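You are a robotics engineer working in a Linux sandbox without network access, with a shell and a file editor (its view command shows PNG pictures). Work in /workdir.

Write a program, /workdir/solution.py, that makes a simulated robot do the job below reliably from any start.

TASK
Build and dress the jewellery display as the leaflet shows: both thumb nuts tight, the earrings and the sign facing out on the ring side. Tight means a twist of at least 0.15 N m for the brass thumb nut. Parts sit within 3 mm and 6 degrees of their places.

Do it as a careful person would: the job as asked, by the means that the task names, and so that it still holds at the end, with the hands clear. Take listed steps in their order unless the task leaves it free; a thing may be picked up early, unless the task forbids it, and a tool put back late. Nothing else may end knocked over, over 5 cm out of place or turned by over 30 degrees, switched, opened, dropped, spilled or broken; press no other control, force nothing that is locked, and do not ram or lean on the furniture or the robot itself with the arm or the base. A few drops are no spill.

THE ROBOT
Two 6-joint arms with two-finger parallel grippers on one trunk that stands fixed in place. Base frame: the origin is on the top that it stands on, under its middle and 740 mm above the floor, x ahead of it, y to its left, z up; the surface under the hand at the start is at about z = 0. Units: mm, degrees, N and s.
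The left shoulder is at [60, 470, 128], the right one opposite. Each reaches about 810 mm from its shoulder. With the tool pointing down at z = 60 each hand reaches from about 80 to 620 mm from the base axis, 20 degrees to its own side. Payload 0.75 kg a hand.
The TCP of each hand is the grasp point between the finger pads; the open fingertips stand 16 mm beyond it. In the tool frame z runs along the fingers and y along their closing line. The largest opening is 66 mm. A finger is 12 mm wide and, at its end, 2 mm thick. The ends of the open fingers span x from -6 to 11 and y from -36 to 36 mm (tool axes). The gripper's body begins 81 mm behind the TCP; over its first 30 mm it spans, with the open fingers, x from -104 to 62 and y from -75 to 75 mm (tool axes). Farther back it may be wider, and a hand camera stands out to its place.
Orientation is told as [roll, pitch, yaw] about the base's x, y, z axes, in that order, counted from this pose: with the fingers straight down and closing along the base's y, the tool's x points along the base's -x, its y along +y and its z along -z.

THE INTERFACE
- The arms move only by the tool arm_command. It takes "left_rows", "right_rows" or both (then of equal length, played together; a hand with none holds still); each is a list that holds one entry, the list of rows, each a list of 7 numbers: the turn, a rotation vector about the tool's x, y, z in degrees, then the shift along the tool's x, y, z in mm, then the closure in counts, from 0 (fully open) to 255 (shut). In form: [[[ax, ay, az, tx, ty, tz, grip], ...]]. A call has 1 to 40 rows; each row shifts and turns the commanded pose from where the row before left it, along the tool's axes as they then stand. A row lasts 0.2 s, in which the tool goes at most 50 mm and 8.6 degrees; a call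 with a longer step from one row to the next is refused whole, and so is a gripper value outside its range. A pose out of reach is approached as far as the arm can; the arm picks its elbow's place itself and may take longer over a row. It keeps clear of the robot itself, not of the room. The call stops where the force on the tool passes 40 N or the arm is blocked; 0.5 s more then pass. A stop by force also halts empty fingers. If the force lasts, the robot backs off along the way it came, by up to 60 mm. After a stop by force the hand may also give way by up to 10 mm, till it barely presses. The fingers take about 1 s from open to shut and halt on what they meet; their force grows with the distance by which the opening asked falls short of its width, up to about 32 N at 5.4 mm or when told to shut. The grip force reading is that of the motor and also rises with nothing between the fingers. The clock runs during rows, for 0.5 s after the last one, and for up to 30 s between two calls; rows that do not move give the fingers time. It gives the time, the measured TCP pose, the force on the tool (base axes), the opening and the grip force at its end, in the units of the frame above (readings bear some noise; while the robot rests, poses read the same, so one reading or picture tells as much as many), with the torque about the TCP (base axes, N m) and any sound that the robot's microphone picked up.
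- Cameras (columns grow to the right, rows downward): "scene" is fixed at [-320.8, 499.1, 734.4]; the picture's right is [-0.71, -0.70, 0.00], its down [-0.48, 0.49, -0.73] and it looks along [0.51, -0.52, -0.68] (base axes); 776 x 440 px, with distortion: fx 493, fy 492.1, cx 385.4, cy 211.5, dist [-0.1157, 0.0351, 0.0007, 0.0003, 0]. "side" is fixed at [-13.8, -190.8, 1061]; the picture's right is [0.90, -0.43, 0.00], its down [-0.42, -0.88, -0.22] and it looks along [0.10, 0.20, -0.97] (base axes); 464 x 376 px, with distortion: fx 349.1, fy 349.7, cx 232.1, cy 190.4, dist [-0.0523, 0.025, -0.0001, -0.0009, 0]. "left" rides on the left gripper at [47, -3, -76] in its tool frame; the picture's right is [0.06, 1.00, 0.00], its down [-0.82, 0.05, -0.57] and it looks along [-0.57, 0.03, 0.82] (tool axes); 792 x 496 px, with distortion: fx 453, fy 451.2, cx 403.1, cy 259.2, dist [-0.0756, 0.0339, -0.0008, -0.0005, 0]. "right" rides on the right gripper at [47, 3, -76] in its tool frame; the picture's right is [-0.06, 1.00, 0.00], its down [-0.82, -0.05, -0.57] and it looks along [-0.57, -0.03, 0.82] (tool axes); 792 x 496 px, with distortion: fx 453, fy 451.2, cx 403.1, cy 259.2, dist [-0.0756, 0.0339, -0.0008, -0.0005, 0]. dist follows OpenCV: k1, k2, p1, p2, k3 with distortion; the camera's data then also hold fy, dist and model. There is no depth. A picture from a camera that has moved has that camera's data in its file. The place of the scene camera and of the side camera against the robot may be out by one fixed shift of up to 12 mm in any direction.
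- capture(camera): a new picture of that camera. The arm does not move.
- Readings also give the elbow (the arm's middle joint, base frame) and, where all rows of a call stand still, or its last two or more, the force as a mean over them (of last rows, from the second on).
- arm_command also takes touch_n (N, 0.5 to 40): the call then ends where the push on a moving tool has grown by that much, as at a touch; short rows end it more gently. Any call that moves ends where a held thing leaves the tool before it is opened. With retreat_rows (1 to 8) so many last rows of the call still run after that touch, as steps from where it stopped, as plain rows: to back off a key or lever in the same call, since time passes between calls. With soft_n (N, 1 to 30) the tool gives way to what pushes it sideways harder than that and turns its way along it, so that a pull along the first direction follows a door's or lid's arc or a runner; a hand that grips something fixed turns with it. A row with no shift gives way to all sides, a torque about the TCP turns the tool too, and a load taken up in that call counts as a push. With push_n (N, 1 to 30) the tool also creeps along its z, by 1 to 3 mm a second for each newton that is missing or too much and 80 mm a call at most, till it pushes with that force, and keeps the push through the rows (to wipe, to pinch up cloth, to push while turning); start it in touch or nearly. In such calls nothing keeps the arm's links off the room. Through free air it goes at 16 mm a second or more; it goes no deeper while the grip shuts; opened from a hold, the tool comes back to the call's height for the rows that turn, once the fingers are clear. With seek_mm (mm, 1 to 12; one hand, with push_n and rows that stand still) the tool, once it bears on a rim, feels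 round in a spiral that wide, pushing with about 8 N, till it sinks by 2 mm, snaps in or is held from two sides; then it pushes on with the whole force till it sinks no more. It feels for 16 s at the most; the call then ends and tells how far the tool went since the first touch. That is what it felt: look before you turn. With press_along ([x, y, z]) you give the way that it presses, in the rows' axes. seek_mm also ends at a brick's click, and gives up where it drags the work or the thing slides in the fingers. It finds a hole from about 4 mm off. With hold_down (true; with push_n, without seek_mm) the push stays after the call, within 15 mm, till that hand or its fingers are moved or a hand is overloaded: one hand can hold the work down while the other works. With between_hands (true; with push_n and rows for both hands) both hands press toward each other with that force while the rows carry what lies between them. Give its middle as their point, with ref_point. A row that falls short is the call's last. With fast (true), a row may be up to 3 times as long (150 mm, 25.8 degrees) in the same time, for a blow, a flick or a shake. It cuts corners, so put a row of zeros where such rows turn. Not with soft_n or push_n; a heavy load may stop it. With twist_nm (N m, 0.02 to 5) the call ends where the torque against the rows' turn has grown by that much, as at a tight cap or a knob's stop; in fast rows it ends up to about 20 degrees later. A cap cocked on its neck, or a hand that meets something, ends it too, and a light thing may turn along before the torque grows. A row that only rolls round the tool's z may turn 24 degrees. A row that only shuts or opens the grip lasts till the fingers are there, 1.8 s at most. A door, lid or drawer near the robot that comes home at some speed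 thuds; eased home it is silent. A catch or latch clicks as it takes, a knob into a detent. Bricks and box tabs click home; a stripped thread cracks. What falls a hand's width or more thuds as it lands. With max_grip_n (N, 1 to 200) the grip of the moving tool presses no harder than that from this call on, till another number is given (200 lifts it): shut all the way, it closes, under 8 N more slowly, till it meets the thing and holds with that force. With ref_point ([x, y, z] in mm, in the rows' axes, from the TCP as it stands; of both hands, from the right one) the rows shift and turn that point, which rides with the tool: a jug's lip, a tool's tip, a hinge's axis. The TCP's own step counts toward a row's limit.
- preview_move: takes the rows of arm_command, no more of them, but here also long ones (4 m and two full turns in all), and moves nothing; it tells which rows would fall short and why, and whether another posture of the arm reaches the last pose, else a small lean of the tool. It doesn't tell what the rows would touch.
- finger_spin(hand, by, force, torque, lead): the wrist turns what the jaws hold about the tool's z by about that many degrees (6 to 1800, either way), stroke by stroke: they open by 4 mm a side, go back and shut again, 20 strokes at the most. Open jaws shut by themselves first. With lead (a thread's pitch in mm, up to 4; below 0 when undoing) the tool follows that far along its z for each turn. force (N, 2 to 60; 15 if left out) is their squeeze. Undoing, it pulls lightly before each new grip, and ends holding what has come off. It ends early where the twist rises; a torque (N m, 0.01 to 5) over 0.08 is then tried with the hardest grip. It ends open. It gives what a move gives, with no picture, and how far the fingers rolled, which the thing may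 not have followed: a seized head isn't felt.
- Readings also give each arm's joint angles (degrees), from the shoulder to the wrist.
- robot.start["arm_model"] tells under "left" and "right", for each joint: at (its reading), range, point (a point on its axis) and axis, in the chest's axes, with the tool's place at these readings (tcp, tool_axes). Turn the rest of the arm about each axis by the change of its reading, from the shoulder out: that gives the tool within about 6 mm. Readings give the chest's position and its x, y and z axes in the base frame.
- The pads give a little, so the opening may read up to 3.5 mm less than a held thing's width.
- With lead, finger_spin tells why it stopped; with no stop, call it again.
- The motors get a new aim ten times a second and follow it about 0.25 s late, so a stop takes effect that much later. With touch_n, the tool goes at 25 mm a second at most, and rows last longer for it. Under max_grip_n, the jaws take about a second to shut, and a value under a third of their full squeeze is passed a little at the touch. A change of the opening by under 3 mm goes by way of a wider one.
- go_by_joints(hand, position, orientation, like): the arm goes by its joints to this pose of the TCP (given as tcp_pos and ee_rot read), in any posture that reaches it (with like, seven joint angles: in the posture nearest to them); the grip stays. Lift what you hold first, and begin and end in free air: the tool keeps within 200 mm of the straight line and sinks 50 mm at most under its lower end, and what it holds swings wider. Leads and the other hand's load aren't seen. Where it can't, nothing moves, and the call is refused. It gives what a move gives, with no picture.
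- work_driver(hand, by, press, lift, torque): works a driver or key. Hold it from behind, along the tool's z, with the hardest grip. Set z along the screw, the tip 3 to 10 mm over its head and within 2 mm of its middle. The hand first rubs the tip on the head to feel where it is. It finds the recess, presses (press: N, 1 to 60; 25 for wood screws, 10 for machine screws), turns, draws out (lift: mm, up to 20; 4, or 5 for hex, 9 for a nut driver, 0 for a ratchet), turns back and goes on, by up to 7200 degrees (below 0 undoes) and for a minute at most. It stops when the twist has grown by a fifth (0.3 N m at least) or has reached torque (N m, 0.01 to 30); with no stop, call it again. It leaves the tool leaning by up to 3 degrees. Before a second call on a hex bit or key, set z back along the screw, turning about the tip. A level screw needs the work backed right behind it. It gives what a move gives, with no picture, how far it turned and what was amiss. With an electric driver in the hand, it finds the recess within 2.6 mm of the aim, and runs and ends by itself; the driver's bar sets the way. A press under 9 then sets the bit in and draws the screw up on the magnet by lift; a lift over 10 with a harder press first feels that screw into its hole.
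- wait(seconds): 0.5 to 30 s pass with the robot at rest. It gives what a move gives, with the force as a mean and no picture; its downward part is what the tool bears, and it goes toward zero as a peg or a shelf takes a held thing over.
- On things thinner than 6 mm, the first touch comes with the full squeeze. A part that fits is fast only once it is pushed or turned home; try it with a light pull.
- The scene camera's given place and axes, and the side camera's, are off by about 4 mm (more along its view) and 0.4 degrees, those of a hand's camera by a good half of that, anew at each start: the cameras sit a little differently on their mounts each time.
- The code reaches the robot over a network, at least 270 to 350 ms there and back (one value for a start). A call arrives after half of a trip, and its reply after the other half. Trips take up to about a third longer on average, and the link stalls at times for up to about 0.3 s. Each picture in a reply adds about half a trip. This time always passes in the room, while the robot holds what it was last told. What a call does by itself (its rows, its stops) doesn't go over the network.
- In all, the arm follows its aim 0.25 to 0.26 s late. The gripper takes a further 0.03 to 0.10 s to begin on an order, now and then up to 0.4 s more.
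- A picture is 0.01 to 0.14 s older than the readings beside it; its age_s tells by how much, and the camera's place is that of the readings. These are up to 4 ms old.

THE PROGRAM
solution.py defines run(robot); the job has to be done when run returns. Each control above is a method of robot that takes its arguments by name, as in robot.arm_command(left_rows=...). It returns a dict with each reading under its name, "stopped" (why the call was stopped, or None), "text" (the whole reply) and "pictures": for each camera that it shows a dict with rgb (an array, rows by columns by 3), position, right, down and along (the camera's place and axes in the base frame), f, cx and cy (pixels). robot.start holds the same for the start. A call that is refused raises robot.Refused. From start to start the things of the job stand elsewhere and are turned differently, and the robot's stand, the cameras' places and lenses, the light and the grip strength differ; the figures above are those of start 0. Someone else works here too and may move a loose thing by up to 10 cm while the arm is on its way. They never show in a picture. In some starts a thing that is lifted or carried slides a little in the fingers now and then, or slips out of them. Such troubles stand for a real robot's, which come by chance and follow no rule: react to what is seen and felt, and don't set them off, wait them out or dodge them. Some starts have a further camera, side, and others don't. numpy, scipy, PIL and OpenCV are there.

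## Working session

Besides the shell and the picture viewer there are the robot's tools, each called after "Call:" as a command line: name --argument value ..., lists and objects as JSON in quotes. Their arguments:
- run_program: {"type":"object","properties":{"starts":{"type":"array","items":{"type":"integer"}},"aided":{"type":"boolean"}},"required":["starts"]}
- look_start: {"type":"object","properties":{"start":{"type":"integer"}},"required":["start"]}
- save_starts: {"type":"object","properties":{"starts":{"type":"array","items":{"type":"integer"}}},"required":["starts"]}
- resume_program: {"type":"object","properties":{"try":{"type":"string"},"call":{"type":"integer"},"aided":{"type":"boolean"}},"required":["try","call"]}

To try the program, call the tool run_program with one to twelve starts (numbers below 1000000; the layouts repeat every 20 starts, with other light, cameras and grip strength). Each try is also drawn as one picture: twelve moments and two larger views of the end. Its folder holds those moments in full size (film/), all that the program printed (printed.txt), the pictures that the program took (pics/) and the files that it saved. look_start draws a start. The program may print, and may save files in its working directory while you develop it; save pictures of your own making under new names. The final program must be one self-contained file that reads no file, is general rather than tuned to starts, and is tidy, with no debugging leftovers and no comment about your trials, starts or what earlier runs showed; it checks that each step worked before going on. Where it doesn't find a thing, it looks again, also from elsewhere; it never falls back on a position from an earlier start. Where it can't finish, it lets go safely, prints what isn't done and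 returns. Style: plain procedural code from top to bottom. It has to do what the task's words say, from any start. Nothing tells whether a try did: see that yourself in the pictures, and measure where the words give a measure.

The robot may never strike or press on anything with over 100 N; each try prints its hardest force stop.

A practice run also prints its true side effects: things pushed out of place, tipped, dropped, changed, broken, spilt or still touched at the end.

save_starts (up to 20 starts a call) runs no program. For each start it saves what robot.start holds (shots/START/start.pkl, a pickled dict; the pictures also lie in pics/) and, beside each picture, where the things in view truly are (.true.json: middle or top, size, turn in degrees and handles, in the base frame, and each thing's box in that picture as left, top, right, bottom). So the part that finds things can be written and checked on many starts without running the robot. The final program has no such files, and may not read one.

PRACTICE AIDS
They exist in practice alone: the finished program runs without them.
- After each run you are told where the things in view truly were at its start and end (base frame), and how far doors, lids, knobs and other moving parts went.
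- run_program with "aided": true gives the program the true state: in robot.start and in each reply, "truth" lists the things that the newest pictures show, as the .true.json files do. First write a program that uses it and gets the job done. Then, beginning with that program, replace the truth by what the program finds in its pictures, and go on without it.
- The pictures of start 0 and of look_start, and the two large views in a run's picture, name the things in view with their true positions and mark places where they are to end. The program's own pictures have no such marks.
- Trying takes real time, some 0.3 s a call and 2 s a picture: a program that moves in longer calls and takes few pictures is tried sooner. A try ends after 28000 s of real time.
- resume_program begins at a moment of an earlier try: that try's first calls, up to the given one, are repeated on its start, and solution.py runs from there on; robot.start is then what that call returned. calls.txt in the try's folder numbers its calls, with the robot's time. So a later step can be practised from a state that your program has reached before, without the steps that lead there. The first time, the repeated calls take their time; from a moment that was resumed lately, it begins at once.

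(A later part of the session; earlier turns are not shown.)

```bash
cd /workdir && sed -n 1,620p solution.py
```

```text
"""Builds and dresses the jewellery display with two arms.

The arms are calibrated on the display base, every part is found by fitting its
shape to the pictures, and each part is then carried to its place, set in and
checked there. Lengths are in mm, angles in degrees, poses are 4 x 4 matrices.
"""
from itertools import permutations, product
from types import SimpleNamespace as Record

import cv2
import numpy as np
from numpy.linalg import inv, norm
from scipy.optimize import least_squares
from scipy.sparse.csgraph import dijkstra
from scipy.spatial import ConvexHull
from scipy.spatial.distance import cdist
from scipy.spatial.transform import Rotation

X, Y, Z = 0, 1, 2


# ---------------------------------------------------------------------------
# Poses
# ---------------------------------------------------------------------------

def shift(x=0.0, y=0.0, z=0.0):
    place = np.stack(np.broadcast_arrays(x, y, z), -1)
    pose = np.tile(np.eye(4), place.shape[:-1] + (1, 1))
    pose[..., :3, 3] = place
    return pose


def turn(axis, degrees):
    angle = np.radians(degrees)
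    pose = np.tile(np.eye(4), np.shape(angle) + (1, 1))
    i, j = (axis + 1) % 3, (axis + 2) % 3
    pose[..., i, i] = pose[..., j, j] = np.cos(angle)
    pose[..., j, i], pose[..., i, j] = np.sin(angle), -np.sin(angle)
    return pose


def from_twist(twist):
    """Pose from a shift followed by a rotation vector."""
    pose = shift(*twist[:3])
    pose[:3, :3] = Rotation.from_rotvec(twist[3:], degrees=True).as_matrix()
    return pose


def to_twist(pose):
    return np.r_[pose[:3, 3], Rotation.from_matrix(pose[:3, :3]).as_rotvec(degrees=True)]


def carry(pose, points):
    """Points (n x 3) moved by a pose, or by each of a stack of poses."""
    return np.asarray(points, float) @ np.swapaxes(pose[..., :3, :3], -1, -2) + pose[..., None, :3, 3]


def heading(pose):
    return np.degrees(np.arctan2(pose[1, 0], pose[0, 0]))


def lean(pose):
    return np.degrees(np.arccos(np.clip(pose[2, 2], -1, 1)))


def spun(pose, angle):
    """The pose turned about the upright through its origin."""
    return shift(*pose[:3, 3]) @ turn(Z, angle) @ shift(*-pose[:3, 3]) @ pose


def wrapped(angle, period=360):
    return (angle + period / 2) % period - period / 2


def world(node):
    """Pose in the base frame of a thing, hand or picture; each may ride on another."""
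    return node.pose if node.on is None else world(node.on) @ node.pose


def rides_on(node, carrier):
    return node is not None and (node is carrier or rides_on(node.on, carrier))


def attach(node, carrier):
    """Let a node ride on another from now on, without moving it."""
    node.pose = world(node) if carrier is None else inv(world(carrier)) @ world(node)
    node.on = carrier


# ---------------------------------------------------------------------------
# Shapes: each is a set of convex solids, with its origin under its middle
# ---------------------------------------------------------------------------

# Colours as they differ from the table's: the ranges of hue, of saturation and of log brightness.
COLOURS = {
    "table": (-180, 180, 0.0, 0.05, -1.0, 1.0),
    "walnut": (-45, -15, 0.08, 1.2, -4.0, -0.6),
    "beech": (-58, -51, 0.34, 0.58, -1.6, 0.4),
    "white": (-56, -44, 0.14, 0.28, -0.8, 1.0),
    "brass": (-80, -65, 0.38, 1.5, -1.8, 0.5),
    "kraft": (-48, -43, 0.48, 0.9, -1.6, -0.4),
    "black": (-180, 180, 0.0, 0.3, -5.0, -1.25),
    "jade": (-160, -112, 0.25, 2.0, -2.5, 0.2),
    "amber": (-85, -52, 0.25, 3.0, -2.0, 0.6),
    "amethyst": (15, 85, 0.2, 2.0, -3.0, 0.0),
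    "turquoise": (168, 200, 0.3, 2.0, -2.0, 0.2),
    "carnelian": (-28, 0, 0.55, 2.5, -3.0, -0.3),
    "lapis": (92, 125, 0.35, 2.0, -3.0, -0.2),
}


def block(xs, ys, zs):
    return np.array(list(product(xs, ys, zs)), float)


def circle(radius, z, x=0.0, y=0.0):
    angles = np.arange(32) * np.pi / 16
    radius = radius * 1.002
    return np.c_[x + radius * np.cos(angles), y + radius * np.sin(angles), np.full(32, z)]


def lathe(*profile):
    return np.vstack([circle(radius, z) for radius, z in profile])


def oblong(length, width, z, x=0.0, y=0.0):
    return np.array([[x + i * length / 2, y + j * width / 2, z] for i, j in ((1, -1), (1, 1), (-1, 1), (-1, -1))])


def make_shape(solids, mouths=(), step=2.0):
    """Points along the edges of the solids (colour, corners) and round their holes, at the foot of the chamfer."""
    edges, hulls, boxes = [], [], []
    for colour, corners in solids:
        hull = ConvexHull(corners)
        hulls.append(np.unique(hull.equations.round(4), axis=0))
        boxes.append((corners.min(0), corners.max(0)))
        for face, neighbours in enumerate(hull.neighbors):
            for k, other in enumerate(neighbours):
                one, two = hull.equations[face, :3], hull.equations[other, :3]
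                if face < other and one @ two < 0.9999:
                    a, b = corners[np.delete(hull.simplices[face], k)]
                    edges.append((a, b, (one, two), one + two, 0.25 * (one + two), one @ two < 0.5, colour))
    up = np.array([0.0, 0.0, 1.0])
    for loop in mouths:
        for a, b in zip(loop, np.roll(loop, -1, 0)):
            inward = np.cross(up, b - a) / norm(b - a)
            edges.append((a, b, (up + inward, up + inward), inward, 1.6 * up, True, solids[0][0]))
    rows = []
    for a, b, faces, outward, proud, sharp, colour in edges:
        count = max(1, round(norm(b - a) / step))
        rows += [(a + (b - a) * (k + 0.5) / count, (b - a) / count, faces, outward, proud,
                  sharp, list(COLOURS).index(colour)) for k in range(count)]
    points, along, faces, outward, proud, sharp, colour = map(np.array, zip(*rows))
    low, high = points.min(0), points.max(0)
    return Record(points=points, along=along, faces=faces, outward=outward, probes=points + proud, sharp=sharp,
                  colour=colour, hulls=hulls, boxes=np.array(boxes), middle=(low + high) / 2,
                  radius=norm(high - low) / 2, corners=np.vstack([corners for _, corners in solids]))


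def finger_shape(side):
    """One finger, with y counted from its tip's inner face."""
    wedge = np.array([[8.4, 0, 16], [-1.3, 0, 16], [8.4, 2.35, 16], [-1.3, 2.35, 16],
                      [16.7, 4.15, -25], [-16.2, 4.15, -25], [16.7, 19.6, -25], [-16.2, 19.6, -25]])
    knuckle = np.array([[x, y, z] for y in (5, 27) for x, z in
                        ((14, -22), (23, -33), (28, -44), (28, -75), (-31, -75), (-31, -38), (-25, -22))], float)
    return [make_shape([("black", corners * [1, side, 1])]) for corners in (wedge, knuckle)]


BASE_TOP = 26.0
HOLES = [(-100, -34), (-45, -34), (10, -34)]
SIGN_SLOT = (82, -34)
SOCKETS = [(-112, 36), (112, 36)]
CARD_SLOTS = [-56, 0, 56]
POST_BODY, NUT_START = 95.0, 117.0             # heights on a post: its shoulder, and a nut as it starts
RINGS = ["jade", "amber", "amethyst"]           # from left to right, as the leaflet shows them
CARDS = ["turquoise", "carnelian", "lapis"]
RACK_SLOTS = [(37, 35), (37, -35), (-48, 35), (-48, -35)]       # the first is the sign's
EAR_DROP = lathe((1.8, -9.6), (5.1, -7), (7, -2.5), (7, 2.5), (5.1, 7), (1.8, 9.6))[::4] * [1, 0.3, 1]

SHAPES = {
    "base": make_shape([("walnut", block((-135, 135), (-62, 62), (3, BASE_TOP)))],
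                       [circle(13.3, 24.7, *at) for at in HOLES] + [oblong(70.8, 3.6, 24.8, *SIGN_SLOT)]
                       + [oblong(20.6, 20.6, 24.7, *at) for at in SOCKETS], step=4),
    "shelf": make_shape([("walnut", block((-130, 130), (-18, 18), (0, 16)))],
                        [circle(3.7, 14.7, x) for x, _ in SOCKETS] + [oblong(47, 2.4, 14.7, x) for x in CARD_SLOTS],
                        step=3),
    "cone": make_shape([("beech", lathe((13, 0), (13, 12))),
                        ("white", lathe((7.9, 12), (7.9, 36), (4.5, 52), (2, 54.6)))]),
    "post": make_shape([("beech", block((-10, 10), (-10, 10), (0, POST_BODY))),
                        ("brass", lathe((3, POST_BODY), (3, 117.8), (1.9, 119)))], step=2.5),
    "nut": make_shape([("brass", lathe((11.05, 0), (12.5, 3.7), (12.5, 13.8), (10.3, 16.8))),
                       ("brass", lathe((10.3, 16.8), (10.5, 16.9)))]),
    "sign": make_shape([("black", block((-35, 35), (-1.5, 1.5), (0, 46)))]),
    "rack": make_shape([("beech", block((-82, 82), (-52, 52), (0, 18)))], step=4),
    "leaflet": make_shape([("white", np.array([[x, y, z] for y in (-210, 210)
                                               for x, z in ((0, 0), (155, 240), (185, 0))], float))], step=6),
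    "pole": make_shape([("black", lathe((56, 0), (56, 110))), ("black", lathe((30, 110), (30, 700)))], step=100),
    "arm foot": make_shape([("black", lathe((105, 0), (105, 14))), ("black", lathe((75, 14), (75, 150)))], step=100),
    "gripper": make_shape([("black", block((-30, 22), (-75, 75), (-100, -76))),
                           ("black", block((-113, 0), (-22, 22), (-137, -93))),
                           ("black", block((-35, 35), (-40, 40), (-220, -100)))], step=20),
    **{stone: make_shape([(stone, lathe((11.4, 0), (12.3, 2.5), (12.3, 6.5), (11.4, 9)))], [circle(9.4, 8.8)])
       for stone in RINGS},
    **{stone: make_shape([("kraft", block((-23, 23), (-0.8, 0.8), (0, 66)))]
                         + [(stone, EAR_DROP + [x, -2.8, 26.2]) for x in (-11, 11)]) for stone in CARDS},
}


# ---------------------------------------------------------------------------
# Pictures, and fitting shapes to them
# ---------------------------------------------------------------------------

def tint(rgb):
    logs = np.log(rgb + 4.0)
    return np.stack([logs[..., 0] - logs[..., 1], logs[..., 2] - logs[..., 1], logs[..., 1]], -1)


def table_tint(rgb):
    """The table's colour as this camera renders it: that of the bluest of the bright pixels."""
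    tints = tint(cv2.resize(rgb, None, fx=0.125, fy=0.125, interpolation=cv2.INTER_AREA)).reshape(-1, 3)
    tints = tints[tints[:, 2] > np.percentile(tints[:, 2], 95) - 0.5]
    blueness = tints[:, 1] - tints[:, 0]
    tints = tints[blueness > np.percentile(blueness, 97) - 0.08]
    return np.r_[np.median(tints[:, :2], 0), np.percentile(tints[:, 2], 80)]


def likeness(tints, colour):
    """How well tints, counted from the table's, match a colour (its number in COLOURS), from 0 to 1."""
    ranges = np.moveaxis(np.array(list(COLOURS.values()), np.float32)[colour], -1, 0)
    middle, half = (ranges[1::2] + ranges[::2]) / 2, (ranges[1::2] - ranges[::2]) / 2
    hue, saturation = np.degrees(np.arctan2(tints[..., 1], tints[..., 0])), np.hypot(tints[..., 0], tints[..., 1])
    beyond = ((np.abs(wrapped(hue - middle[0])) - half[0]) * saturation / 2.0,
              (np.abs(saturation - middle[1]) - half[1]) / 0.05, (np.abs(tints[..., 2] - middle[2]) - half[2]) / 0.2)
    return np.exp(-sum(excess.clip(min=0) ** 2 for excess in beyond))


def make_picture(data, white, pose, on=None):
    return Record(rgb=data["rgb"], white=white, pose=pose, on=on, screens=[], maps={},
                  focal=np.array([data["f"], data.get("fy", data["f"])]),
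                  centre=np.array([data["cx"], data["cy"]]), dist=data.get("dist", [0] * 5))


def to_pixels(picture, points):
    """Pixels of points given in the base frame, and whether each is within the picture."""
    x, y, z = np.moveaxis(carry(inv(world(picture)), points), -1, 0)
    x, y = x / np.maximum(z, 1), y / np.maximum(z, 1)
    k1, k2, p1, p2, _ = picture.dist
    r = np.minimum(x * x + y * y, 2)
    gain = 1 + k1 * r + k2 * r * r
    pixels = np.stack([x * gain + 2 * p1 * x * y + p2 * (r + 2 * x * x),
                       y * gain + 2 * p2 * x * y + p1 * (r + 2 * y * y)], -1) * picture.focal + picture.centre
    size = np.array(picture.rgb.shape[1::-1])
    return pixels, (z > 10) & (np.abs(pixels - size / 2) < size / 2 - 4).all(-1)


def sample(image, pixels):
    pixels = pixels.astype(np.float32)
    return cv2.remap(image, pixels[..., 0], pixels[..., 1], cv2.INTER_LINEAR, borderMode=cv2.BORDER_REPLICATE)


def hidden_by(thing, eye, points, margin):
    """Which points the thing, grown by the margin, hides from the eye."""
    into = inv(world(thing))
    eye, points = carry(into, [eye])[0], carry(into, points)
    sight = (points - eye) / norm(points - eye, axis=1, keepdims=True)
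    near = norm(np.cross(sight, thing.shape.middle - eye), axis=1) < thing.shape.radius + 3
    hidden = np.zeros(len(points), bool)
    for planes in thing.shape.hulls if near.any() else ():
        at_eye = planes[:, :3] @ eye + planes[:, 3] - margin
        at_point = points[near] @ planes[:, :3].T + planes[:, 3] - margin
        crossing = at_eye / (at_eye - at_point + 1e-9)
        enter = np.where(at_eye > 0, np.where(at_point > 0, 2, crossing), 0).max(1)
        leave = np.where((at_eye <= 0) & (at_point > 0), crossing, 1).min(1)
        hidden[near] |= enter < leave
    return hidden


def edges_in_view(thing, picture, depth=np.inf, screened=True):
    """The thing's outline, its sharp edges at least that many pixels inside it, and which points can be seen."""
    shape, pose, eye = thing.shape, world(thing), world(picture)[:3, 3]
    facing = np.einsum("nfk,nk->nf", shape.faces, carry(inv(pose), [eye]) - shape.points) > 0
    outline = facing[:, 0] != facing[:, 1]
    index = np.flatnonzero(outline | (facing[:, 0] & shape.sharp & (depth < np.inf)))
    index = index[~hidden_by(thing, eye, carry(pose, shape.probes[index]), -0.05)]
    points, outline = carry(pose, shape.points[index]), outline[index]
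    pixels, seen = to_pixels(picture, points)
    along = to_pixels(picture, points + 0.1 * shape.along[index] @ pose[:3, :3].T)[0] - pixels
    outward = to_pixels(picture, points + 0.1 * shape.outward[index] @ pose[:3, :3].T)[0] - pixels
    normals = along[:, ::-1] * [1, -1] / (norm(along, axis=1, keepdims=True) + 1e-9)
    normals *= np.where((normals * outward).sum(1) < 0, -1, 1)[:, None]
    if outline.any():
        nearest = np.flatnonzero(outline)[cdist(pixels, pixels[outline]).argmin(1)]
        seen &= outline | (np.abs(((pixels - pixels[nearest]) * normals[nearest]).sum(1)) > depth)
    for other in picture.screens if screened else ():
        if other.name != thing.name and seen.any():
            seen[seen] = ~hidden_by(other, eye, points[seen], 0.8)
    return Record(points=points, pixels=pixels, normals=normals, seen=seen, outline=outline,
                  length=(10 * norm(along, axis=1)).clip(max=20), colour=shape.colour[index])


def edge_candidates(thing, picture, reach):
    """For each edge point in sight, the likeliest steps in the picture within reach (pixels) across the edge."""
    view = edges_in_view(thing, picture, max(4, reach / 3))
    edges = Record(**{key: value[view.seen] for key, value in vars(view).items()})
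    count = len(edges.points)
    edges.share = edges.length @ edges.outline / (view.length @ view.outline + 1e-6)
    edges.offsets = edges.weights = np.zeros((count, 4))
    if count == 0:
        return edges
< truncated lines 310-339 >
...arry(inv(pose), edges.points), local))])
    return np.hstack(columns)


def fit(things, pictures, free, reaches):
    """Move the free nodes, each a (node, spread of its twist), till the things' edges lie on the pictures'.

    Several guesses within the spread are refined side by side, and the one that explains most edges wins.
    """
    spread = np.concatenate([sd for _, sd in free]).astype(float)
    origins = [node.pose for node, _ in free]
    state, information = np.zeros(len(spread)), np.eye(len(spread))
    random = np.random.default_rng(0)
    for reach in reaches:
        found = [(edge_candidates(thing, picture, reach), thing, picture) for thing in things for picture in pictures]
        rates = np.vstack([edge_rates(*entry, free) for entry in found]) * spread
        if len(rates) < 6:
            break
        offsets = np.vstack([edges.offsets for edges, _, _ in found]) + (rates @ state)[:, None]
        weights = np.vstack([edges.weights for edges, _, _ in found])
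        worth = np.concatenate([edges.length.clip(max=8) / 8 * np.where(edges.outline, 1, 0.5 if reach > 3 else 0.03)
                                for edges, _, _ in found])
        scatter = random.normal(size=(40 if reach > 3 else 1, len(spread)))
        scatter *= np.minimum(1.5, 0.5 * reach / (np.sqrt((rates ** 2).mean(0)) + 1e-9))
        scatter[0] = 0
        guesses = state + scatter
        for blur in np.geomspace(max(1.2, reach / 4), 1.2 if reach > 7 else 0.7, 9):
            misses = offsets - (guesses @ rates.T)[..., None]
            belief = weights * np.exp(-0.5 * (misses / blur) ** 2)
            total = belief.sum(2) + 0.1
            pull = belief * (worth / total)[..., None] / blur ** 2
            normal = np.swapaxes(rates * pull.sum(2)[..., None], 1, 2) @ rates + np.eye(len(spread))
            guesses = np.linalg.solve(normal, ((pull * offsets).sum(2) @ rates)[..., None])[..., 0]
        best = np.argmax(np.log(total) @ worth - 0.5 * (guesses ** 2).sum(1))
        state, information = guesses[best], normal[best]
        for (node, _), origin, twist in zip(free, origins, (state * spread).reshape(-1, 6)):
            node.pose = origin @ from_twist(twist)
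    return inv(information) * np.outer(spread, spread)


def support(thing, pictures):
    """The share of the thing's outline in sight that the pictures bear out, and how much of it is in sight."""
    found = [edge_candidates(thing, picture, 3) for picture in pictures]
    borne = sum((e.weights * (np.abs(e.offsets) < 1.6)).max(1) @ (e.length * e.outline) for e in found)
    return borne / (sum(e.length @ e.outline for e in found) + 10), max(e.share for e in found)


def blind_map(picture):
    """1 where the picture shows the room, 0 where a gripper is in the way."""
    if "clear" not in picture.maps:
        size = picture.rgb.shape[1::-1]
        grid = np.stack(np.meshgrid(np.arange(4.0, size[0], 8), np.arange(4.0, size[1], 8)), -1)
        rays = cv2.undistortPoints(((grid - picture.centre) / picture.focal).reshape(-1, 1, 2), np.eye(3),
                                   np.array(picture.dist, float))[:, 0]
        points = carry(world(picture), 450 * np.c_[rays, np.ones(len(rays))])
        hidden = np.any([hidden_by(screen, world(picture)[:3, 3], points, 0.8)
                         for screen in picture.screens if screen.kind == "gripper"], 0)
        picture.maps["clear"] = cv2.resize(np.uint8(~hidden).reshape(grid.shape[:2]), size)
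    return picture.maps["clear"]


def colour_map(picture, colour):
    if colour not in picture.maps:
        tints = tint(cv2.GaussianBlur(picture.rgb.astype(np.float32), (0, 0), 0.8)) - picture.white.astype(np.float32)
        picture.maps[colour] = (255 * cv2.GaussianBlur(likeness(tints, colour), (0, 0), 0.8)).astype(np.uint8)
    return picture.maps[colour]


def contrast_scores(thing, pictures, shifts, band):
    """For each shift of the thing, how much more of its colour lies just inside its outline than just outside."""
    gained, sighted = np.zeros(len(shifts)), np.zeros(len(shifts))
    corners = carry(world(thing), thing.shape.points[::len(thing.shape.points) // 12]) + shifts[::11, None]
    for picture in pictures:
        if not to_pixels(picture, corners)[1].any():
            continue
        view = edges_in_view(thing, picture, screened=False)
        lengths = np.cumsum(view.length)
        if not view.outline.any():
            continue
        chosen = np.searchsorted(lengths, (np.arange(40) + 0.5) / 40 * lengths[-1])
        pixels, seen = to_pixels(picture, view.points[chosen] + shifts[:, None])
        seen = seen * sample(blind_map(picture), pixels)
        step = view.normals[chosen] * band * picture.focal[0] / norm(view.points.mean(0) - world(picture)[:3, 3])
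        for colour in set(view.colour[chosen]):
            own, image = view.colour[chosen] == colour, colour_map(picture, colour)
            inside, outside = (sample(image, pixels[:, own] + k * step[own]) / 255 for k in (-1, 1.3))
            gained += ((inside - outside) * seen[:, own]).sum(1) / 40
        sighted += seen.mean(1)
    return gained / (sighted + 0.2)


def footing(thing):
    """A point under the thing's middle, a little above what it rests on."""
    middle, corners = carry(thing.pose, [thing.shape.middle]), carry(thing.pose, thing.shape.corners)
    return np.c_[middle[:, :2], corners[:, 2].min() + 7]


def sweep(thing, pictures, poses, span, step, avoid=()):
    """Put the thing where its colours match best, within the span of one of the poses; give that match."""
    line = np.arange(-(span // step), span // step + 1) * step
    shifts = np.array(list(product(line, line, [0])), float)
    results = []
    for thing.pose in poses:
        scores = contrast_scores(thing, pictures, shifts, max(1.6, 0.6 * step))
        places = footing(thing) + shifts
        for other in avoid:
            if norm(world(other)[:2, 3] - thing.pose[:2, 3]) < 2 * (span + other.shape.radius):
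                scores[gaps_to(other, places) < 6] = -1
        results.append((scores.max(), shift(*shifts[scores.argmax()]) @ thing.pose))
    score, thing.pose = max(results, key=lambda result: result[0])
    return score


# ---------------------------------------------------------------------------
# The arms: kinematics, clearance and moves
# ---------------------------------------------------------------------------

ELBOW = (59.5, 0.0, 300.0)
FOREARM, TOOL = 300.0, 199.75
WRIST_REACH, MOTOR_REACH = 595.0, 598.0                     # from the shoulder: truly, and as the motors tell it
JOINT_LIMITS = np.array([[-150, 150], [-90, 66], [24, 168], [-150, 150], [15, 121], [-166, 166]])
MOTOR_LIMITS = np.array([[-174, 174], [-103, 69], [22, 177], [-174, 174], [5, 125], [-174, 174]])
JOINT_SAG = np.array([0, 2.3, 1.8, 2.4, 1.6, 0])            # under the arm's weight, for each metre of lever
JOINT_SWING = np.array([0.9, -2.4, -1.8, 1.05, 0.9, 1.2])   # from where each joint comes to an exact place
JOINT_PLAY = np.array([0.26, -0.68, -0.33, 0.13, 0.03, 0.26])       # how far short of its aim friction then stops it
JOINT_RATES = np.array([25, 25, 30, 40, 40, 40])            # about how far each joint gets in a second
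DOWN = turn(Y, 180)
PINCH = shift(3.3, 0, 13)                                   # the spot between the pads that holds a part
ROW_GRAIN = np.repeat([10, 100], 3)                         # the robot rounds a row to so many steps a unit
FULL_OPENING = 66.0
BEARING = 11.0                                              # N; over this push from below, the hand is in touch
SIDE_ROOM = 578.0                                           # the arms stay this near the middle line

JOB = Record()                                              # what is known of the robot and the things; see set_up


class Trouble(Exception):
    """A step didn't work out."""


def make_thing(name, kind, pose, on=None, shape=None):
    return Record(name=name, kind=kind, shape=shape or SHAPES[kind], pose=pose, on=on)


def lose(thing):
    JOB.things.remove(thing)
    JOB.missing.append(thing)


def make_seat(on, pose, depth):
    """A place for a part, on a thing or on the table, into which it sinks by that depth."""
    return Record(on=on, pose=pose, depth=depth)


def make_hand(name, side, start):
    hand = Record(name=name, side=side, shoulder=np.array([60, 470 * side, 128.0]), on=None, pose=None,
                  offsets=np.zeros(6), stand=np.zeros(3), lag=np.zeros(6), skews=[],
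                  closure=0, held=None, taken=None, aim=None, target=None)
    data = start["pictures"][name]
    hand.read_mount = hand.mount = camera_pose({
        "position": [47.2, -3 * side, -75.9], "right": [0.06 * side, 0.9982, 0],
        "down": [-0.817, 0.049 * side, -0.5746], "along": [-0.5736, 0.0345 * side, 0.8184]})
    hand.white, hand.lens = table_tint(data["rgb"]), data
    hand.pinch = Record(name=name + " pinch", pose=PINCH, on=hand)
    hand.jaws = [Record(name=name + " jaw", side=k, pose=None, on=hand) for k in (-1, 1)]
    hand.body = [make_thing(name + " finger", "gripper", np.eye(4), jaw, shape)
                 for jaw in hand.jaws for shape in finger_shape(jaw.side)]
    hand.body.append(make_thing(name + " gripper", "gripper", np.eye(4), hand))
    return hand


def other_hand(hand):
    return JOB.hands[hand is JOB.hands[0]]


def read_pose(name, reply):
    roll, pitch, yaw = reply[name + "_ee_rot"]
    return shift(*reply[name + "_tcp_pos"]) @ turn(Z, yaw) @ turn(Y, pitch) @ turn(X, roll) @ DOWN


def camera_pose(data):
    pose = shift(*data["position"])
    pose[:3, :3] = Rotation.from_matrix(np.array([data["right"], data["down"], data["along"]]).T).as_matrix()
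    return pose


def arm_frames(hand, joints):
    """Poses of the elbow, the wrist and the tool, for one posture or a stack of them."""
    q = np.moveaxis(np.asarray(joints), -1, 0)
    elbow = shift(*hand.shoulder) @ turn(Z, q[0]) @ turn(Y, q[1]) @ shift(*ELBOW)
    wrist = elbow @ turn(Y, q[2]) @ shift(z=FOREARM)
    return elbow, wrist, wrist @ turn(Z, q[3]) @ turn(Y, q[4]) @ turn(Z, q[5]) @ shift(z=TOOL)


def tool_pose(hand, joints):
    return arm_frames(hand, joints)[2]


def arm_joints(hand, pose, least_bend=12.0):
    """The posture for a tool pose, or a stack of them; beyond its reach the arm points at the pose."""
    wrist = pose[..., :3, 3] - TOOL * pose[..., :3, 2] - hand.shoulder
    upper, crank = norm(ELBOW), np.arctan2(ELBOW[0], ELBOW[2])
    cosine = ((wrist ** 2).sum(-1) - upper ** 2 - FOREARM ** 2) / (2 * upper * FOREARM)
    bend = np.arccos(np.clip(cosine, -1, np.cos(np.radians(least_bend))))
    waist = np.arctan2(wrist[..., 1], wrist[..., 0])
    shoulder = (np.arctan2(norm(wrist[..., :2], axis=-1), wrist[..., 2]) - crank
                - np.arctan2(FOREARM * np.sin(bend), upper + FOREARM * np.cos(bend)))
    m = turn(Y, -np.degrees(shoulder + bend + crank)) @ turn(Z, -np.degrees(waist)) @ pose
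    return np.degrees(np.stack([waist, shoulder, bend + crank, np.arctan2(m[..., 1, 2], m[..., 0, 2]),
                                np.arccos(np.clip(m[..., 2, 2], -1, 1)), np.arctan2(m[..., 2, 1], -m[..., 2, 0])], -1))


def within_reach(hand, pose):
    """The tool pose, or a stack of them, leant about the pinch by as much as the arm needs to reach it."""
    length = TOOL + PINCH[2, 3]
    for shoulder, reach in (hand.shoulder, WRIST_REACH), (hand.shoulder + hand.stand, MOTOR_REACH):
        x, y, z = np.moveaxis(carry(inv(pose @ PINCH), [shoulder])[..., 0, :], -1, 0)
        distance, bearing = norm([x, y, z], axis=0), np.degrees(np.arctan2(y, x))
        widest = np.arccos(np.clip((distance ** 2 + length ** 2 - reach ** 2) / (2 * distance * length), -1, 1))
        excess = np.degrees(np.arccos(-z / distance) - widest).clip(min=0)
        pose = pose @ PINCH @ turn(Z, bearing) @ turn(Y, -excess) @ turn(Z, -bearing) @ inv(PINCH)
    return pose


def true_joints(hand, reading):
    """The arm's true posture, from the tool pose that its motors tell."""
    return arm_joints(hand, shift(*hand.stand) @ reading, 0) + hand.offsets


def reading_at(hand, joints):
    return shift(*-hand.stand) @ tool_pose(hand, np.asarray(joints) - hand.offsets)


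def motor_joints(hand, joints):
    """What the motors read in that posture; with the arm nearly stretched, this differs much from the truth."""
    return arm_joints(hand, reading_at(hand, joints), 11)


def joint_margin(hand, joints):
    return np.min([np.minimum(angles - limits[:, 0], limits[:, 1] - angles)
                   for angles, limits in ((joints, JOINT_LIMITS), (motor_joints(hand, joints), MOTOR_LIMITS))], (0, -1))


def note_pose(hand, reading):
    hand.reading, hand.joints = reading, true_joints(hand, reading)
    hand.pose = tool_pose(hand, hand.joints)


def note_readings(reply):
    for hand in JOB.hands:
        note_pose(hand, read_pose(hand.name, reply))
        hand.width = FULL_OPENING if reply[hand.name + "_width"] > 65 else reply[hand.name + "_width"]
        hand.force = np.array(reply[hand.name + "_wrist_force"])
        hand.torque = np.array(reply[hand.name + "_wrist_torque"])
        for jaw in hand.jaws:
            jaw.pose = shift(y=jaw.side * hand.width / 2)


def arm_balls(hand, joints, width):
    """Balls (centres for each posture, radii) that enclose the fingers, the gripper and the arm."""
    balls = [(x, k * (width / 2 + y), 16 - back, 0.5) for k in (-1, 1) for back in (0.5, 6, 12, 19, 27, 36)
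             for x in (8 + 0.2 * back, 3.5 - 0.08 * back, -1 - 0.36 * back) for y in (0.1 * back, 2 + 0.42 * back)]
    balls += [(x, k * (width / 2 + 15), z, 16) for k in (-1, 1) for x in (-18, 12) for z in (-38, -60)]
    balls += [(x, y, -88, 22) for x in (-16, 8) for y in (-62, -32, 0, 32, 62)]
    balls += [(49, 0, -85, 22), (-92, 0, -115, 38), (-55, 0, -118, 32), (0, 0, -125, 48), (0, 0, -165, 45)]
    groups = [np.array([(-59.5, 0, z, 45) for z in (0, -50)] + [(0, 0, 0, 45)], float),
              np.array([(0, 0, z, 40) for z in range(0, -300, -45)], float), np.array(balls)]
    centres = [carry(frame, group[:, :3]) for frame, group in zip(arm_frames(hand, joints), groups)]
    return np.concatenate(centres, -2), np.concatenate([group[:, 3] for group in groups])


def gaps_to(thing, points):
    """Distance of points from a thing, whose solids are taken as blocks, wedges or drums."""
    local, gaps = carry(inv(world(thing)), points), []
    for (low, high), planes in zip(thing.shape.boxes, thing.shape.hulls):
        offset, half = np.abs(local - (low + high) / 2), (high - low) / 2
        if len(planes) > 30 and np.isclose(half[0], half[1]):
            offset, half = np.stack([norm(offset[..., :2], axis=-1), offset[..., 2]], -1), half[1:]
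        gaps.append(norm((offset - half).clip(min=0), axis=-1) + (offset - half).max(-1).clip(max=0))
        if len(planes) == 5:
            gaps[-1] = np.maximum(gaps[-1], (local @ planes[:, :3].T + planes[:, 3]).max(-1))
    return np.min(gaps, 0)
```

```bash
cd /workdir && sed -n 620,1040p solution.py
```

```text
    return np.min(gaps, 0)


def clearance(hand, joints, width, load=None, skip=(), beside=(), floor=0.0):
    """For each posture, the least gap (up to 60 mm) to the table, the things and the other arm's postures."""
    centres, radii = arm_balls(hand, np.atleast_2d(joints), width)
    if load is not None:
        skin = load.shape.points[load.shape.sharp]
        skin = carry(inv(hand.pose) @ world(load), skin[::len(skin) // 90 + 1])
        centres = np.concatenate([centres, carry(tool_pose(hand, np.atleast_2d(joints)), skin)], 1)
        radii = np.r_[radii, np.ones(len(skin))]
    radii = np.broadcast_to(radii, centres.shape[:2])
    gaps = (np.minimum(centres[..., 2] - floor, SIDE_ROOM - np.abs(centres[..., 1])) - radii).clip(max=60)
    for thing in JOB.things:
        if thing is not load and thing not in skip:
            middle = carry(world(thing), [thing.shape.middle])
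            near = norm(centres - middle, axis=-1) - radii < thing.shape.radius + 60
            gaps[near] = np.minimum(gaps[near], gaps_to(thing, centres[near]) - radii[near])
    for posture in beside:
        others, sizes = arm_balls(other_hand(hand), posture, FULL_OPENING)
        between = cdist(centres.reshape(-1, 3), others) - sizes
        gaps = np.minimum(gaps, between.min(1).reshape(gaps.shape) - radii - 20)
    overhead = norm((arm_frames(hand, joints)[1][..., :3, 3] - hand.shoulder)[..., :2], axis=-1)
    return np.minimum(gaps.min(1), overhead - 90)       # over its shoulder, the wrist can't be steered


def sag(hand, joints):
    heights = tool_pose(hand, np.asarray(joints)[..., None, :] + 0.01 * np.eye(7, 6))[..., 2, 3]
    return JOINT_SAG * np.degrees(heights[..., 6:] - heights[..., :6]) / 10


def note_aim(hand, aim):
    """Take this as the commanded pose; the target is the posture in which it leaves the arm."""
    hand.aim, hand.target = aim, true_joints(hand, aim)
    for _ in range(5):
        hand.target = true_joints(hand, aim) + sag(hand, hand.target)


def send(hand, postures):
    """Lead the arm through the postures, a row for each; tell why it stopped, if it did."""
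    poses = tool_pose(hand, motor_joints(hand, postures - sag(hand, postures)).clip(*MOTOR_LIMITS.T))
    for batch in np.array_split(poses, -(-len(poses) // 40)):
        rows, aim = [], hand.aim
        for pose in batch:
            step = np.round(to_twist(inv(aim) @ pose) * ROW_GRAIN) / ROW_GRAIN
            rows.append([*map(float, np.roll(step, 3)), int(hand.closure)])
            aim = aim @ from_twist(step)
        reply = JOB.robot.arm_command(**{hand.name + "_rows": [rows]})
        stopped = reply["stopped"] or ("out of reach" if "out of reach" in reply["text"] else None)
        note_readings(reply)
        note_aim(hand, reading_at(hand, hand.joints - sag(hand, hand.joints)) if stopped else aim)
        if stopped:
            return stopped
    return None


def take_charge(hand):
    """Send the hand to a given pose near by, which makes its commanded pose known."""
    place = [round(value) for value in hand.reading[:3, 3] + [0, 20 * hand.side, 20]]
    note_readings(JOB.robot.go_by_joints(hand=hand.name, position=place, orientation=[0, 0, 0]))
    note_aim(hand, shift(*place) @ DOWN)


def command(hand, postures):
    stopped = send(hand, postures)
    part = hand.held
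    if part and ("left the tool" in (stopped or "") or hand.width < HOLDS[part.kind].width - 8):
        lose(part)
        hand.held = None
        raise Trouble("the %s has slipped out of the fingers" % part.kind)
    if stopped:
        raise Trouble(stopped)


def ramp(hand, start, end, pace=1.0):
    """Postures from one to another that start and end gently and keep within what a row may do."""
    poses = tool_pose(hand, np.linspace(start, end, 9))
    steps = np.array([to_twist(step) for step in inv(poses[:-1]) @ poses[1:]])
    rows = 8 * max(norm(steps[:, :3], axis=1).max() / 45, norm(steps[:, 3:], axis=1).max() / 8.2) / pace
    count = int(np.ceil(rows)) + 2
    speeds = np.minimum(np.minimum(np.arange(1, count + 1), np.arange(count, 0, -1)), 3)
    return start + (end - start) * np.cumsum(speeds)[:, None] / speeds.sum()


def plan_route(hand, goal, leeway):
    """Postures that lead to the goal and keep well clear of everything but at the two ends; None if there are none."""
    ends, beside = np.array([hand.joints, goal]), [other_hand(hand).joints]
    end_gaps = clearance(hand, ends, hand.width, hand.held, beside=beside)

    def shortfall(postures):
        away = cdist(tool_pose(hand, postures)[:, :3, 3], tool_pose(hand, ends)[:, :3, 3])
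        wanted = (end_gaps - 0.2 * np.abs(end_gaps) - 1 + 0.25 * (away - 30).clip(min=0)).min(1)
        gaps = clearance(hand, postures, hand.width, hand.held, beside=beside)
        return np.maximum(wanted.clip(max=25) - gaps, 0.08 * (wanted.clip(max=45) - gaps)).clip(min=0)

    raised = arm_joints(hand, shift(z=[[30], [60], [95], [135], [190], [250]]) @ tool_pose(hand, ends), 20)
    scattered = np.linspace(*ends, 70) + JOB.random.normal([0, -15, 0, 0, 0, 0], [15, 15, 20, 15, 15, 30], (70, 6))
    stops = np.vstack([*(ends + wrapped(raised - ends)), scattered]).clip(*JOINT_LIMITS.T)
    stops = np.vstack([ends, stops[shortfall(stops) < 6]])
    costs, shortfalls = cdist(stops / JOINT_RATES, stops / JOINT_RATES) + 0.6, {}
    while True:
        route, previous = [1], dijkstra(costs, indices=0, return_predecessors=True)[1]
        while route[0] != 0:
            route.insert(0, previous[route[0]])
        legs = list(zip(route, route[1:]))
        if all(leg in shortfalls for leg in legs):
            break
        for a, b in set(legs) - set(shortfalls):
            count = int(np.abs((stops[b] - stops[a]) * [10, 10, 7, 5, 5, 2.5]).max() / 20) + 3
            shortfalls[a, b] = shortfall(np.linspace(stops[a], stops[b], count)).max()
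            costs[a, b] += 2 * shortfalls[a, b]
    return list(stops[route[1:]]) if max(shortfalls[leg] for leg in legs) < leeway else None


def follow(hand, route):
    hand.lag = np.zeros(6)
    command(hand, np.vstack([ramp(hand, a, b) for a, b in zip([hand.target] + route, route)] + 2 * route[-1:]))


def travel(hand, goal):
    route = plan_route(hand, goal, 10) or plan_route(hand, goal, 15)
    if route is None:
        raise Trouble("no clear way for the %s arm" % hand.name)
    follow(hand, route)


def travel_to(hand, pose):
    travel(hand, arm_joints(hand, within_reach(hand, pose)))


def closure_for(width):
    return round(max(0, FULL_OPENING - width) / FULL_OPENING * 255)


def set_fingers(hand, closure):
    hand.closure = closure
    note_readings(JOB.robot.arm_command(**{hand.name + "_rows": [[[0, 0, 0, 0, 0, 0, closure]]]}))


def relax(hand, weight=0.6):
    """Aim the arm at where it is, so that it bears down with only that share of its friction."""
    command(hand, ramp(hand, hand.target, hand.joints - JOINT_PLAY * [0, weight, 0, 0, 0, 0]))


def glide(hand, goal, speed, wiggle=0.0):
    """Lead the tool along a straight line, with each joint's aim ahead by what its friction takes.

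    With a wiggle, the wrist stirs the fingertips in a spiral that grows to that radius.
    """
    start = tool_pose(hand, hand.joints)
    twist = to_twist(inv(start) @ goal)
    count = int(max(norm(twist[:3]) / (0.2 * speed), norm(twist[3:]) / 3)) + 1
    path = arm_joints(hand, np.array([start @ from_twist(twist * min(1, (k + 1) / count)) for k in range(count + 1)]))
    path += np.abs(JOINT_PLAY) * np.tanh((path[-1] - hand.joints) / 0.5)
    spiral = np.degrees(wiggle / TOOL) * np.linspace(0.2, 1, count) * np.exp(1.1j * np.arange(count))
    path[:-1, 3:5] += np.c_[spiral.real / np.sin(np.radians(hand.joints[4])), spiral.imag]
    command(hand, path)


def swung_to(hand, joints, goal, tips):
    """The posture in which the shoulder alone has brought the tips (points on the tool) to their height at the goal."""
    for _ in range(3):
        place, wanted = carry(np.array([tool_pose(hand, joints), goal]), tips).mean(1)
        joints = joints + [0, np.degrees((place - wanted)[2] / norm((place - hand.shoulder)[:2])), 0, 0, 0, 0]
    return joints


def landing_miss(hand, goal, tips):
    """How far from their goal the tips would land if the shoulder alone lowered them."""
    return norm(carry(tool_pose(hand, swung_to(hand, hand.joints, goal, tips)) - goal, tips), axis=1).max()


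def settle(hand, goal, tips, tolerance, hover=0):
    """Bring the tips to their goal, or that far above it. Each joint comes from the same side each time."""
    posture = swung_to(hand, arm_joints(hand, goal), shift(z=hover) @ goal, tips)
    for attempt in range(12):
        path = posture + hand.lag - JOINT_PLAY + np.outer([1, 0.75, 0.5, 0.25, 0, 0], JOINT_SWING)
        command(hand, np.vstack([ramp(hand, hand.target, path[0])[1:], path]))
        hand.lag = (hand.lag + (posture - hand.joints) * max(0.25, 0.7 / (1 + attempt))).clip(-1.5, 1.5)
        miss = landing_miss(hand, goal, tips) if hover else norm(carry(hand.pose - goal, tips))
        if miss < tolerance * (1 + attempt / 10) or hand.force[2] > BEARING:
            return


def lower(hand, goal, tips):
    """Lower the tips by the shoulder alone, while friction holds the other joints where they have settled."""
    start, way = hand.joints - JOINT_PLAY * [0, 1, 0, 0, 0, 0], swung_to(hand, hand.joints, goal, tips) - hand.joints
    command(hand, start + np.outer([0, 0.3, 0.6, 0.8, 1, 1], way))


# ---------------------------------------------------------------------------
# Looking, and calibrating the arms
# ---------------------------------------------------------------------------

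TABLE_SPOTS = np.array([(x, y, 10.0) for x in range(0, 601, 25) for y in range(-500, 501, 25)
                        if np.hypot(x, y) > 70 and np.hypot(x - 60, abs(y) - 470) > 140 and np.hypot(x, y) < 650])


def look(hand):
    """A picture from the hand's camera. It rides on the hand, so it holds only till the hand moves."""
    data = JOB.robot.capture(camera=hand.name)["pictures"][hand.name]
    reading = camera_pose(data) @ inv(hand.read_mount)
    hand.skews.append(true_joints(hand, reading) - hand.joints)
    note_pose(hand, reading_at(hand, true_joints(hand, reading) - np.median(hand.skews, 0)))
    picture = make_picture(data, hand.white, hand.mount, hand)
    picture.hand, picture.reading = hand, reading
    picture.screens = JOB.things + hand.body + other_hand(hand).body
    return picture


def keep(picture):
    """Fix a picture, and the grippers that it shows, where they are now."""
    picture.screens = [make_thing(s.name, s.kind, world(s), None, s.shape) if s.kind == "gripper" else s
                       for s in picture.screens]
    attach(picture, None)
    return picture


def imagined_picture(hand, joints):
    """The camera as it would stand in that posture, with the fingers open."""
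    tool = Record(pose=tool_pose(hand, joints), on=None)
    picture = make_picture(hand.lens, hand.white, hand.mount, tool)
    picture.screens = [make_thing(f.name, f.kind, shift(y=f.on.side * FULL_OPENING / 2), tool, f.shape)
                       for f in hand.body[:4]]
    return picture


def viewpoints(hand, targets, distances, leans, count=400, beside=(), floor=0.0):
    """Random postures, clear of everything, from which the camera looks at one of the targets."""
    uniform = JOB.random.uniform
    cameras = (shift(*JOB.random.choice(targets, count).T) @ turn(Z, uniform(0, 360, count))
               @ turn(Y, 180 + uniform(*leans, count)) @ turn(Z, uniform(0, 360, count))
               @ shift(z=-uniform(*distances, count)) @ turn(X, -7))
    joints = arm_joints(hand, cameras @ inv(hand.mount))
    joints = joints[(joint_margin(hand, joints) > 3) & (np.abs(joints[:, 3]) < 65) & (joints[:, 4] > 30)]
    return joints[clearance(hand, joints, FULL_OPENING, beside=beside, floor=floor) > 18]


def effort(hand, joints):
    """About how many seconds the way to each posture takes."""
    return np.abs((joints - hand.joints) / JOINT_RATES).max(-1)


def rest_posture(hand):
    return np.array([-5 * hand.side, -15, 85, 0, 100, 0.0])


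def stand_back(hand):
    """Take a hand to its place of rest; if the other is in its way and free, that one goes first."""
    if effort(hand, rest_posture(hand)) > 0.2:
        try:
            travel(hand, rest_posture(hand))
        except Trouble:
            if other_hand(hand).held:
                raise
            travel(other_hand(hand), rest_posture(other_hand(hand)))
            travel(hand, rest_posture(hand))


def fit_mount(hand, pictures):
    """Find where the camera sits on the hand from the fingers that it sees."""
    camera = Record(pose=hand.read_mount, on=hand)
    views = [make_picture(dict(hand.lens, rgb=picture.rgb), hand.white, np.eye(4), camera) for picture in pictures]
    for view in views:
        view.screens = [make_thing("knuckle", f.kind, f.pose, f.on, f.shape) for f in hand.body[1:4:2]]
    covariance = fit(hand.body[0:4:2], views, [(camera, [1.5, 1.5, 3, 0.25, 0.25, 0.25])], (24, 10, 4, 3))
    hand.mount = hand.finger_mount = camera.pose
    hand.mount_weight = inv(np.linalg.cholesky(covariance + np.diag([0.25, 0.25, 0.3, 0.01, 0.01, 0.05]) ** 2))


def sight_base(base, picture, reaches):
    """The base's pose in a picture's own frame, with its weights; None if the picture doesn't bear it out."""
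    seen = make_thing(base.name, base.kind, base.pose)
    covariance = fit([seen], [picture], [(seen, [10, 10, 10, 2, 2, 2])], reaches)
    borne, share = support(seen, [picture])
    if borne < 0.75 or share < 0.35:
        return None
    noise = np.diag([0.25, 0.25, 0.25, 0.05, 0.05, 0.05]) ** 2
    return Record(hand=picture.hand, reading=picture.reading, pose=inv(world(picture)) @ seen.pose,
                  weight=inv(np.linalg.cholesky(2 * covariance + noise)))


def adjust_arms(base, sightings):
    """Fit the joints' zero errors, the mounts and the places of arms and base to all sightings; give the misfit."""
    def unpack(values):
        return shift(*values[:2]) @ turn(Z, values[2]), [np.split(arm, [6, 9]) for arm in np.split(values[3:], 2)]

    def misfit(values):
        pose, arms = unpack(values)
        terms = []
        for hand, (offsets, stand, mount) in zip(JOB.hands, arms):
            terms += [offsets / [1.5, 0.6, 0.6, 4, 4, 4], stand / [9, 9, 2], hand.mount_weight @ mount]
            own = [s for s in sightings if s.hand is hand]
            if own:
                joints = arm_joints(hand, shift(*stand) @ np.array([s.reading for s in own]), 0)
                tools = tool_pose(hand, joints - np.median(hand.skews, 0) + offsets)
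                cameras = tools @ hand.finger_mount @ from_twist(mount)
                terms += [s.weight @ to_twist(inv(camera @ s.pose) @ pose) for s, camera in zip(own, cameras)]
        return np.concatenate(terms)

    guess = np.r_[base.pose[:2, 3], heading(base.pose), *(np.r_[h.offsets, h.stand, np.zeros(6)] for h in JOB.hands)]
    guess = least_squares(misfit, guess, method="lm", xtol=1e-5).x
    result = least_squares(misfit, guess, loss="cauchy", f_scale=3, max_nfev=10)
    base.pose, arms = unpack(result.x)
    for hand, (offsets, stand, mount) in zip(JOB.hands, arms):
        hand.offsets, hand.stand, hand.mount = offsets, stand, hand.finger_mount @ from_twist(mount)
        note_pose(hand, hand.reading)
        note_aim(hand, hand.aim)
    return np.sqrt(np.mean(result.fun ** 2))


def spot_base(picture):
    """Search one picture for the base, whichever way round it lies."""
    base = make_thing("base", "base", None)
    middles = [shift(x, y) for x in (260, 460) for y in (-100, 100)]
    sweep(base, [picture], [at @ turn(Z, angle) for at in middles for angle in range(-180, 0, 10)], 100, 10)
    sweep(base, [picture], [base.pose @ turn(Z, angle) for angle in range(-8, 9, 2)], 16, 4)
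    ways = [make_thing(base.name, base.kind, base.pose @ turn(Z, angle)) for angle in (0, 180)]
    scores = []
    for way in ways:
        fit([way], [picture], [(way, [8, 8, 20, 4, 4, 2])], (36, 24, 12, 5, 3))
        edges = edge_candidates(way, picture, 3)
        scores.append(((edges.weights * (np.abs(edges.offsets) < 1.6)).max(1) - 0.15).sum())
    return ways[np.argmax(scores)]


def calibrate(base):
    """Look at the base from many postures of each arm and learn from that where the hands truly are."""
    for hand in JOB.hands:
        fit_mount(hand, [Record(rgb=hand.lens["rgb"])])
    sightings = []
    for hand in JOB.hands:
        stand_back(other_hand(hand))
        beside, pictures, done = [other_hand(hand).joints], [], []
        while len(done) < 8 and len(pictures) < 16:
            if done:
                postures = viewpoints(hand, [base.pose[:3, 3] + [0, 0, 20]], (250, 330), (5, 45), 1500, beside, 137)
                novelty = cdist(postures * [1, 2, 1, 2, 2, 0.7], np.array(done) * [1, 2, 1, 2, 2, 0.7]).min(1)
                travel(hand, postures[np.argmax(novelty - 6 * effort(hand, postures))])
            else:
                target = base.pose[:3, 3] + JOB.random.normal(0, [50, 50, 0]) * bool(pictures)
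                postures = viewpoints(hand, [target], (380, 430), (15, 35), 1500, beside, 162)
                travel(hand, postures[np.argmin(effort(hand, postures))])
            pictures.append(look(hand))
            sighting = done and sight_base(base, pictures[-1], (45, 20, 8, 3))
            if not sighting:
                guess = spot_base(pictures[-1])
                if sightings and abs(wrapped(heading(guess.pose) - heading(base.pose))) > 90:
                    guess.pose = guess.pose @ turn(Z, 180)
                sighting = sight_base(guess, pictures[-1], (3, 3))
                if sighting and not sightings:
                    base.pose = guess.pose
            if sighting:
                sightings.append(sighting)
                done.append(hand.joints)
                adjust_arms(base, sightings)
        if len(done) < 5:
            raise Trouble("the %s camera doesn't find the base" % hand.name)
        fit_mount(hand, pictures)
        if adjust_arms(base, sightings) > 5:
            raise Trouble("the pictures disagree about where the base is")


def survey():
    """Pictures that together show each spot of the table twice."""
    spots, views = TABLE_SPOTS, []
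    for hand in JOB.hands:
        clear = blind_map(imagined_picture(hand, hand.joints))
        clear = cv2.erode(clear, np.ones((41, 41), np.uint8), borderValue=0)
        for joints in viewpoints(hand, spots, (300, 400), (0, 35), 1500, [rest_posture(other_hand(hand))], 162)[:300]:
            camera = imagined_picture(hand, joints)
            pixels, seen = to_pixels(camera, spots)
            sight = world(camera)[:3, 3] - spots
            slant = norm(sight[:, :2], axis=1) / sight[:, 2]       # from straight above, glare hides the colours
            seen &= (sample(clear, pixels[None])[0] > 0) & (norm(sight, axis=1) < 480) & (slant > 0.25) & (slant < 1.1)
            views.append(Record(name=len(views), hand=hand, joints=joints, seen=seen))
    wanted, chosen = np.full(len(spots), 2), []
    while views and len(chosen) < 18:
        view = max(views, key=lambda v: v.seen @ wanted ** 2 * (1 - abs(v.joints[5]) / 900))
        if view.seen @ wanted ** 2 <= 10:
            break
        chosen.append(view)
        views.remove(view)
        wanted = (wanted - view.seen).clip(min=0)
    pictures = []
    for hand in sorted(JOB.hands, key=lambda h: -effort(h, rest_posture(h))):
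        own = [view for view in chosen if view.hand is hand]
        while own:
            view = min(own, key=lambda v: effort(hand, v.joints))
            own.remove(view)
            stand_back(other_hand(hand))
            hand.closure = 0
            travel(hand, view.joints)
            pictures.append(keep(look(hand)))
    return pictures


def set_up(robot):
    JOB.robot, JOB.random, JOB.troubles = robot, np.random.default_rng(1), 0
    JOB.hands = [make_hand("left", 1, robot.start), make_hand("right", -1, robot.start)]
    JOB.things = [make_thing("pole", "pole", np.eye(4))]
    JOB.things += [make_thing(h.name + " foot", "arm foot", shift(*h.shoulder[:2])) for h in JOB.hands]
    JOB.base = make_thing("base", "base", shift(360))       # the search for it begins straight ahead
    JOB.leaflet = make_thing("leaflet", "leaflet", None)
    JOB.missing = [make_thing("%s %d" % (kind, k), kind, None) for k, kind in enumerate(LOOSE_KINDS)]
    JOB.slots = {}                                          # for each kind of card, the slots that it fits
    note_readings(robot.start)


# ---------------------------------------------------------------------------
# Finding the parts
# ---------------------------------------------------------------------------

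# How unsure the twist is of a thing on the table, of a card in its slot, of a hand, and of what it holds.
ON_TABLE = [4, 4, 0.1, 0.05, 0.05, 4]
IN_SLOT = [0.5, 0.5, 0.1, 1.5, 0.1, 0.5]
OF_HAND = [1.2, 1.2, 1.2, 0.25, 0.25, 0.25]
IN_HAND = [2.5, 0.4, 2.5, 0.7, 4, 0.7]
FLAT_IN_HAND = [2.5, 0.02, 2.5, 0.1, 4, 0.1]
IN_SEAT = [0.4, 0.4, 0.2, 0.2, 0.2, 0.2]
JUST_SET = [1, 1, 3, 2, 2, 2]
```

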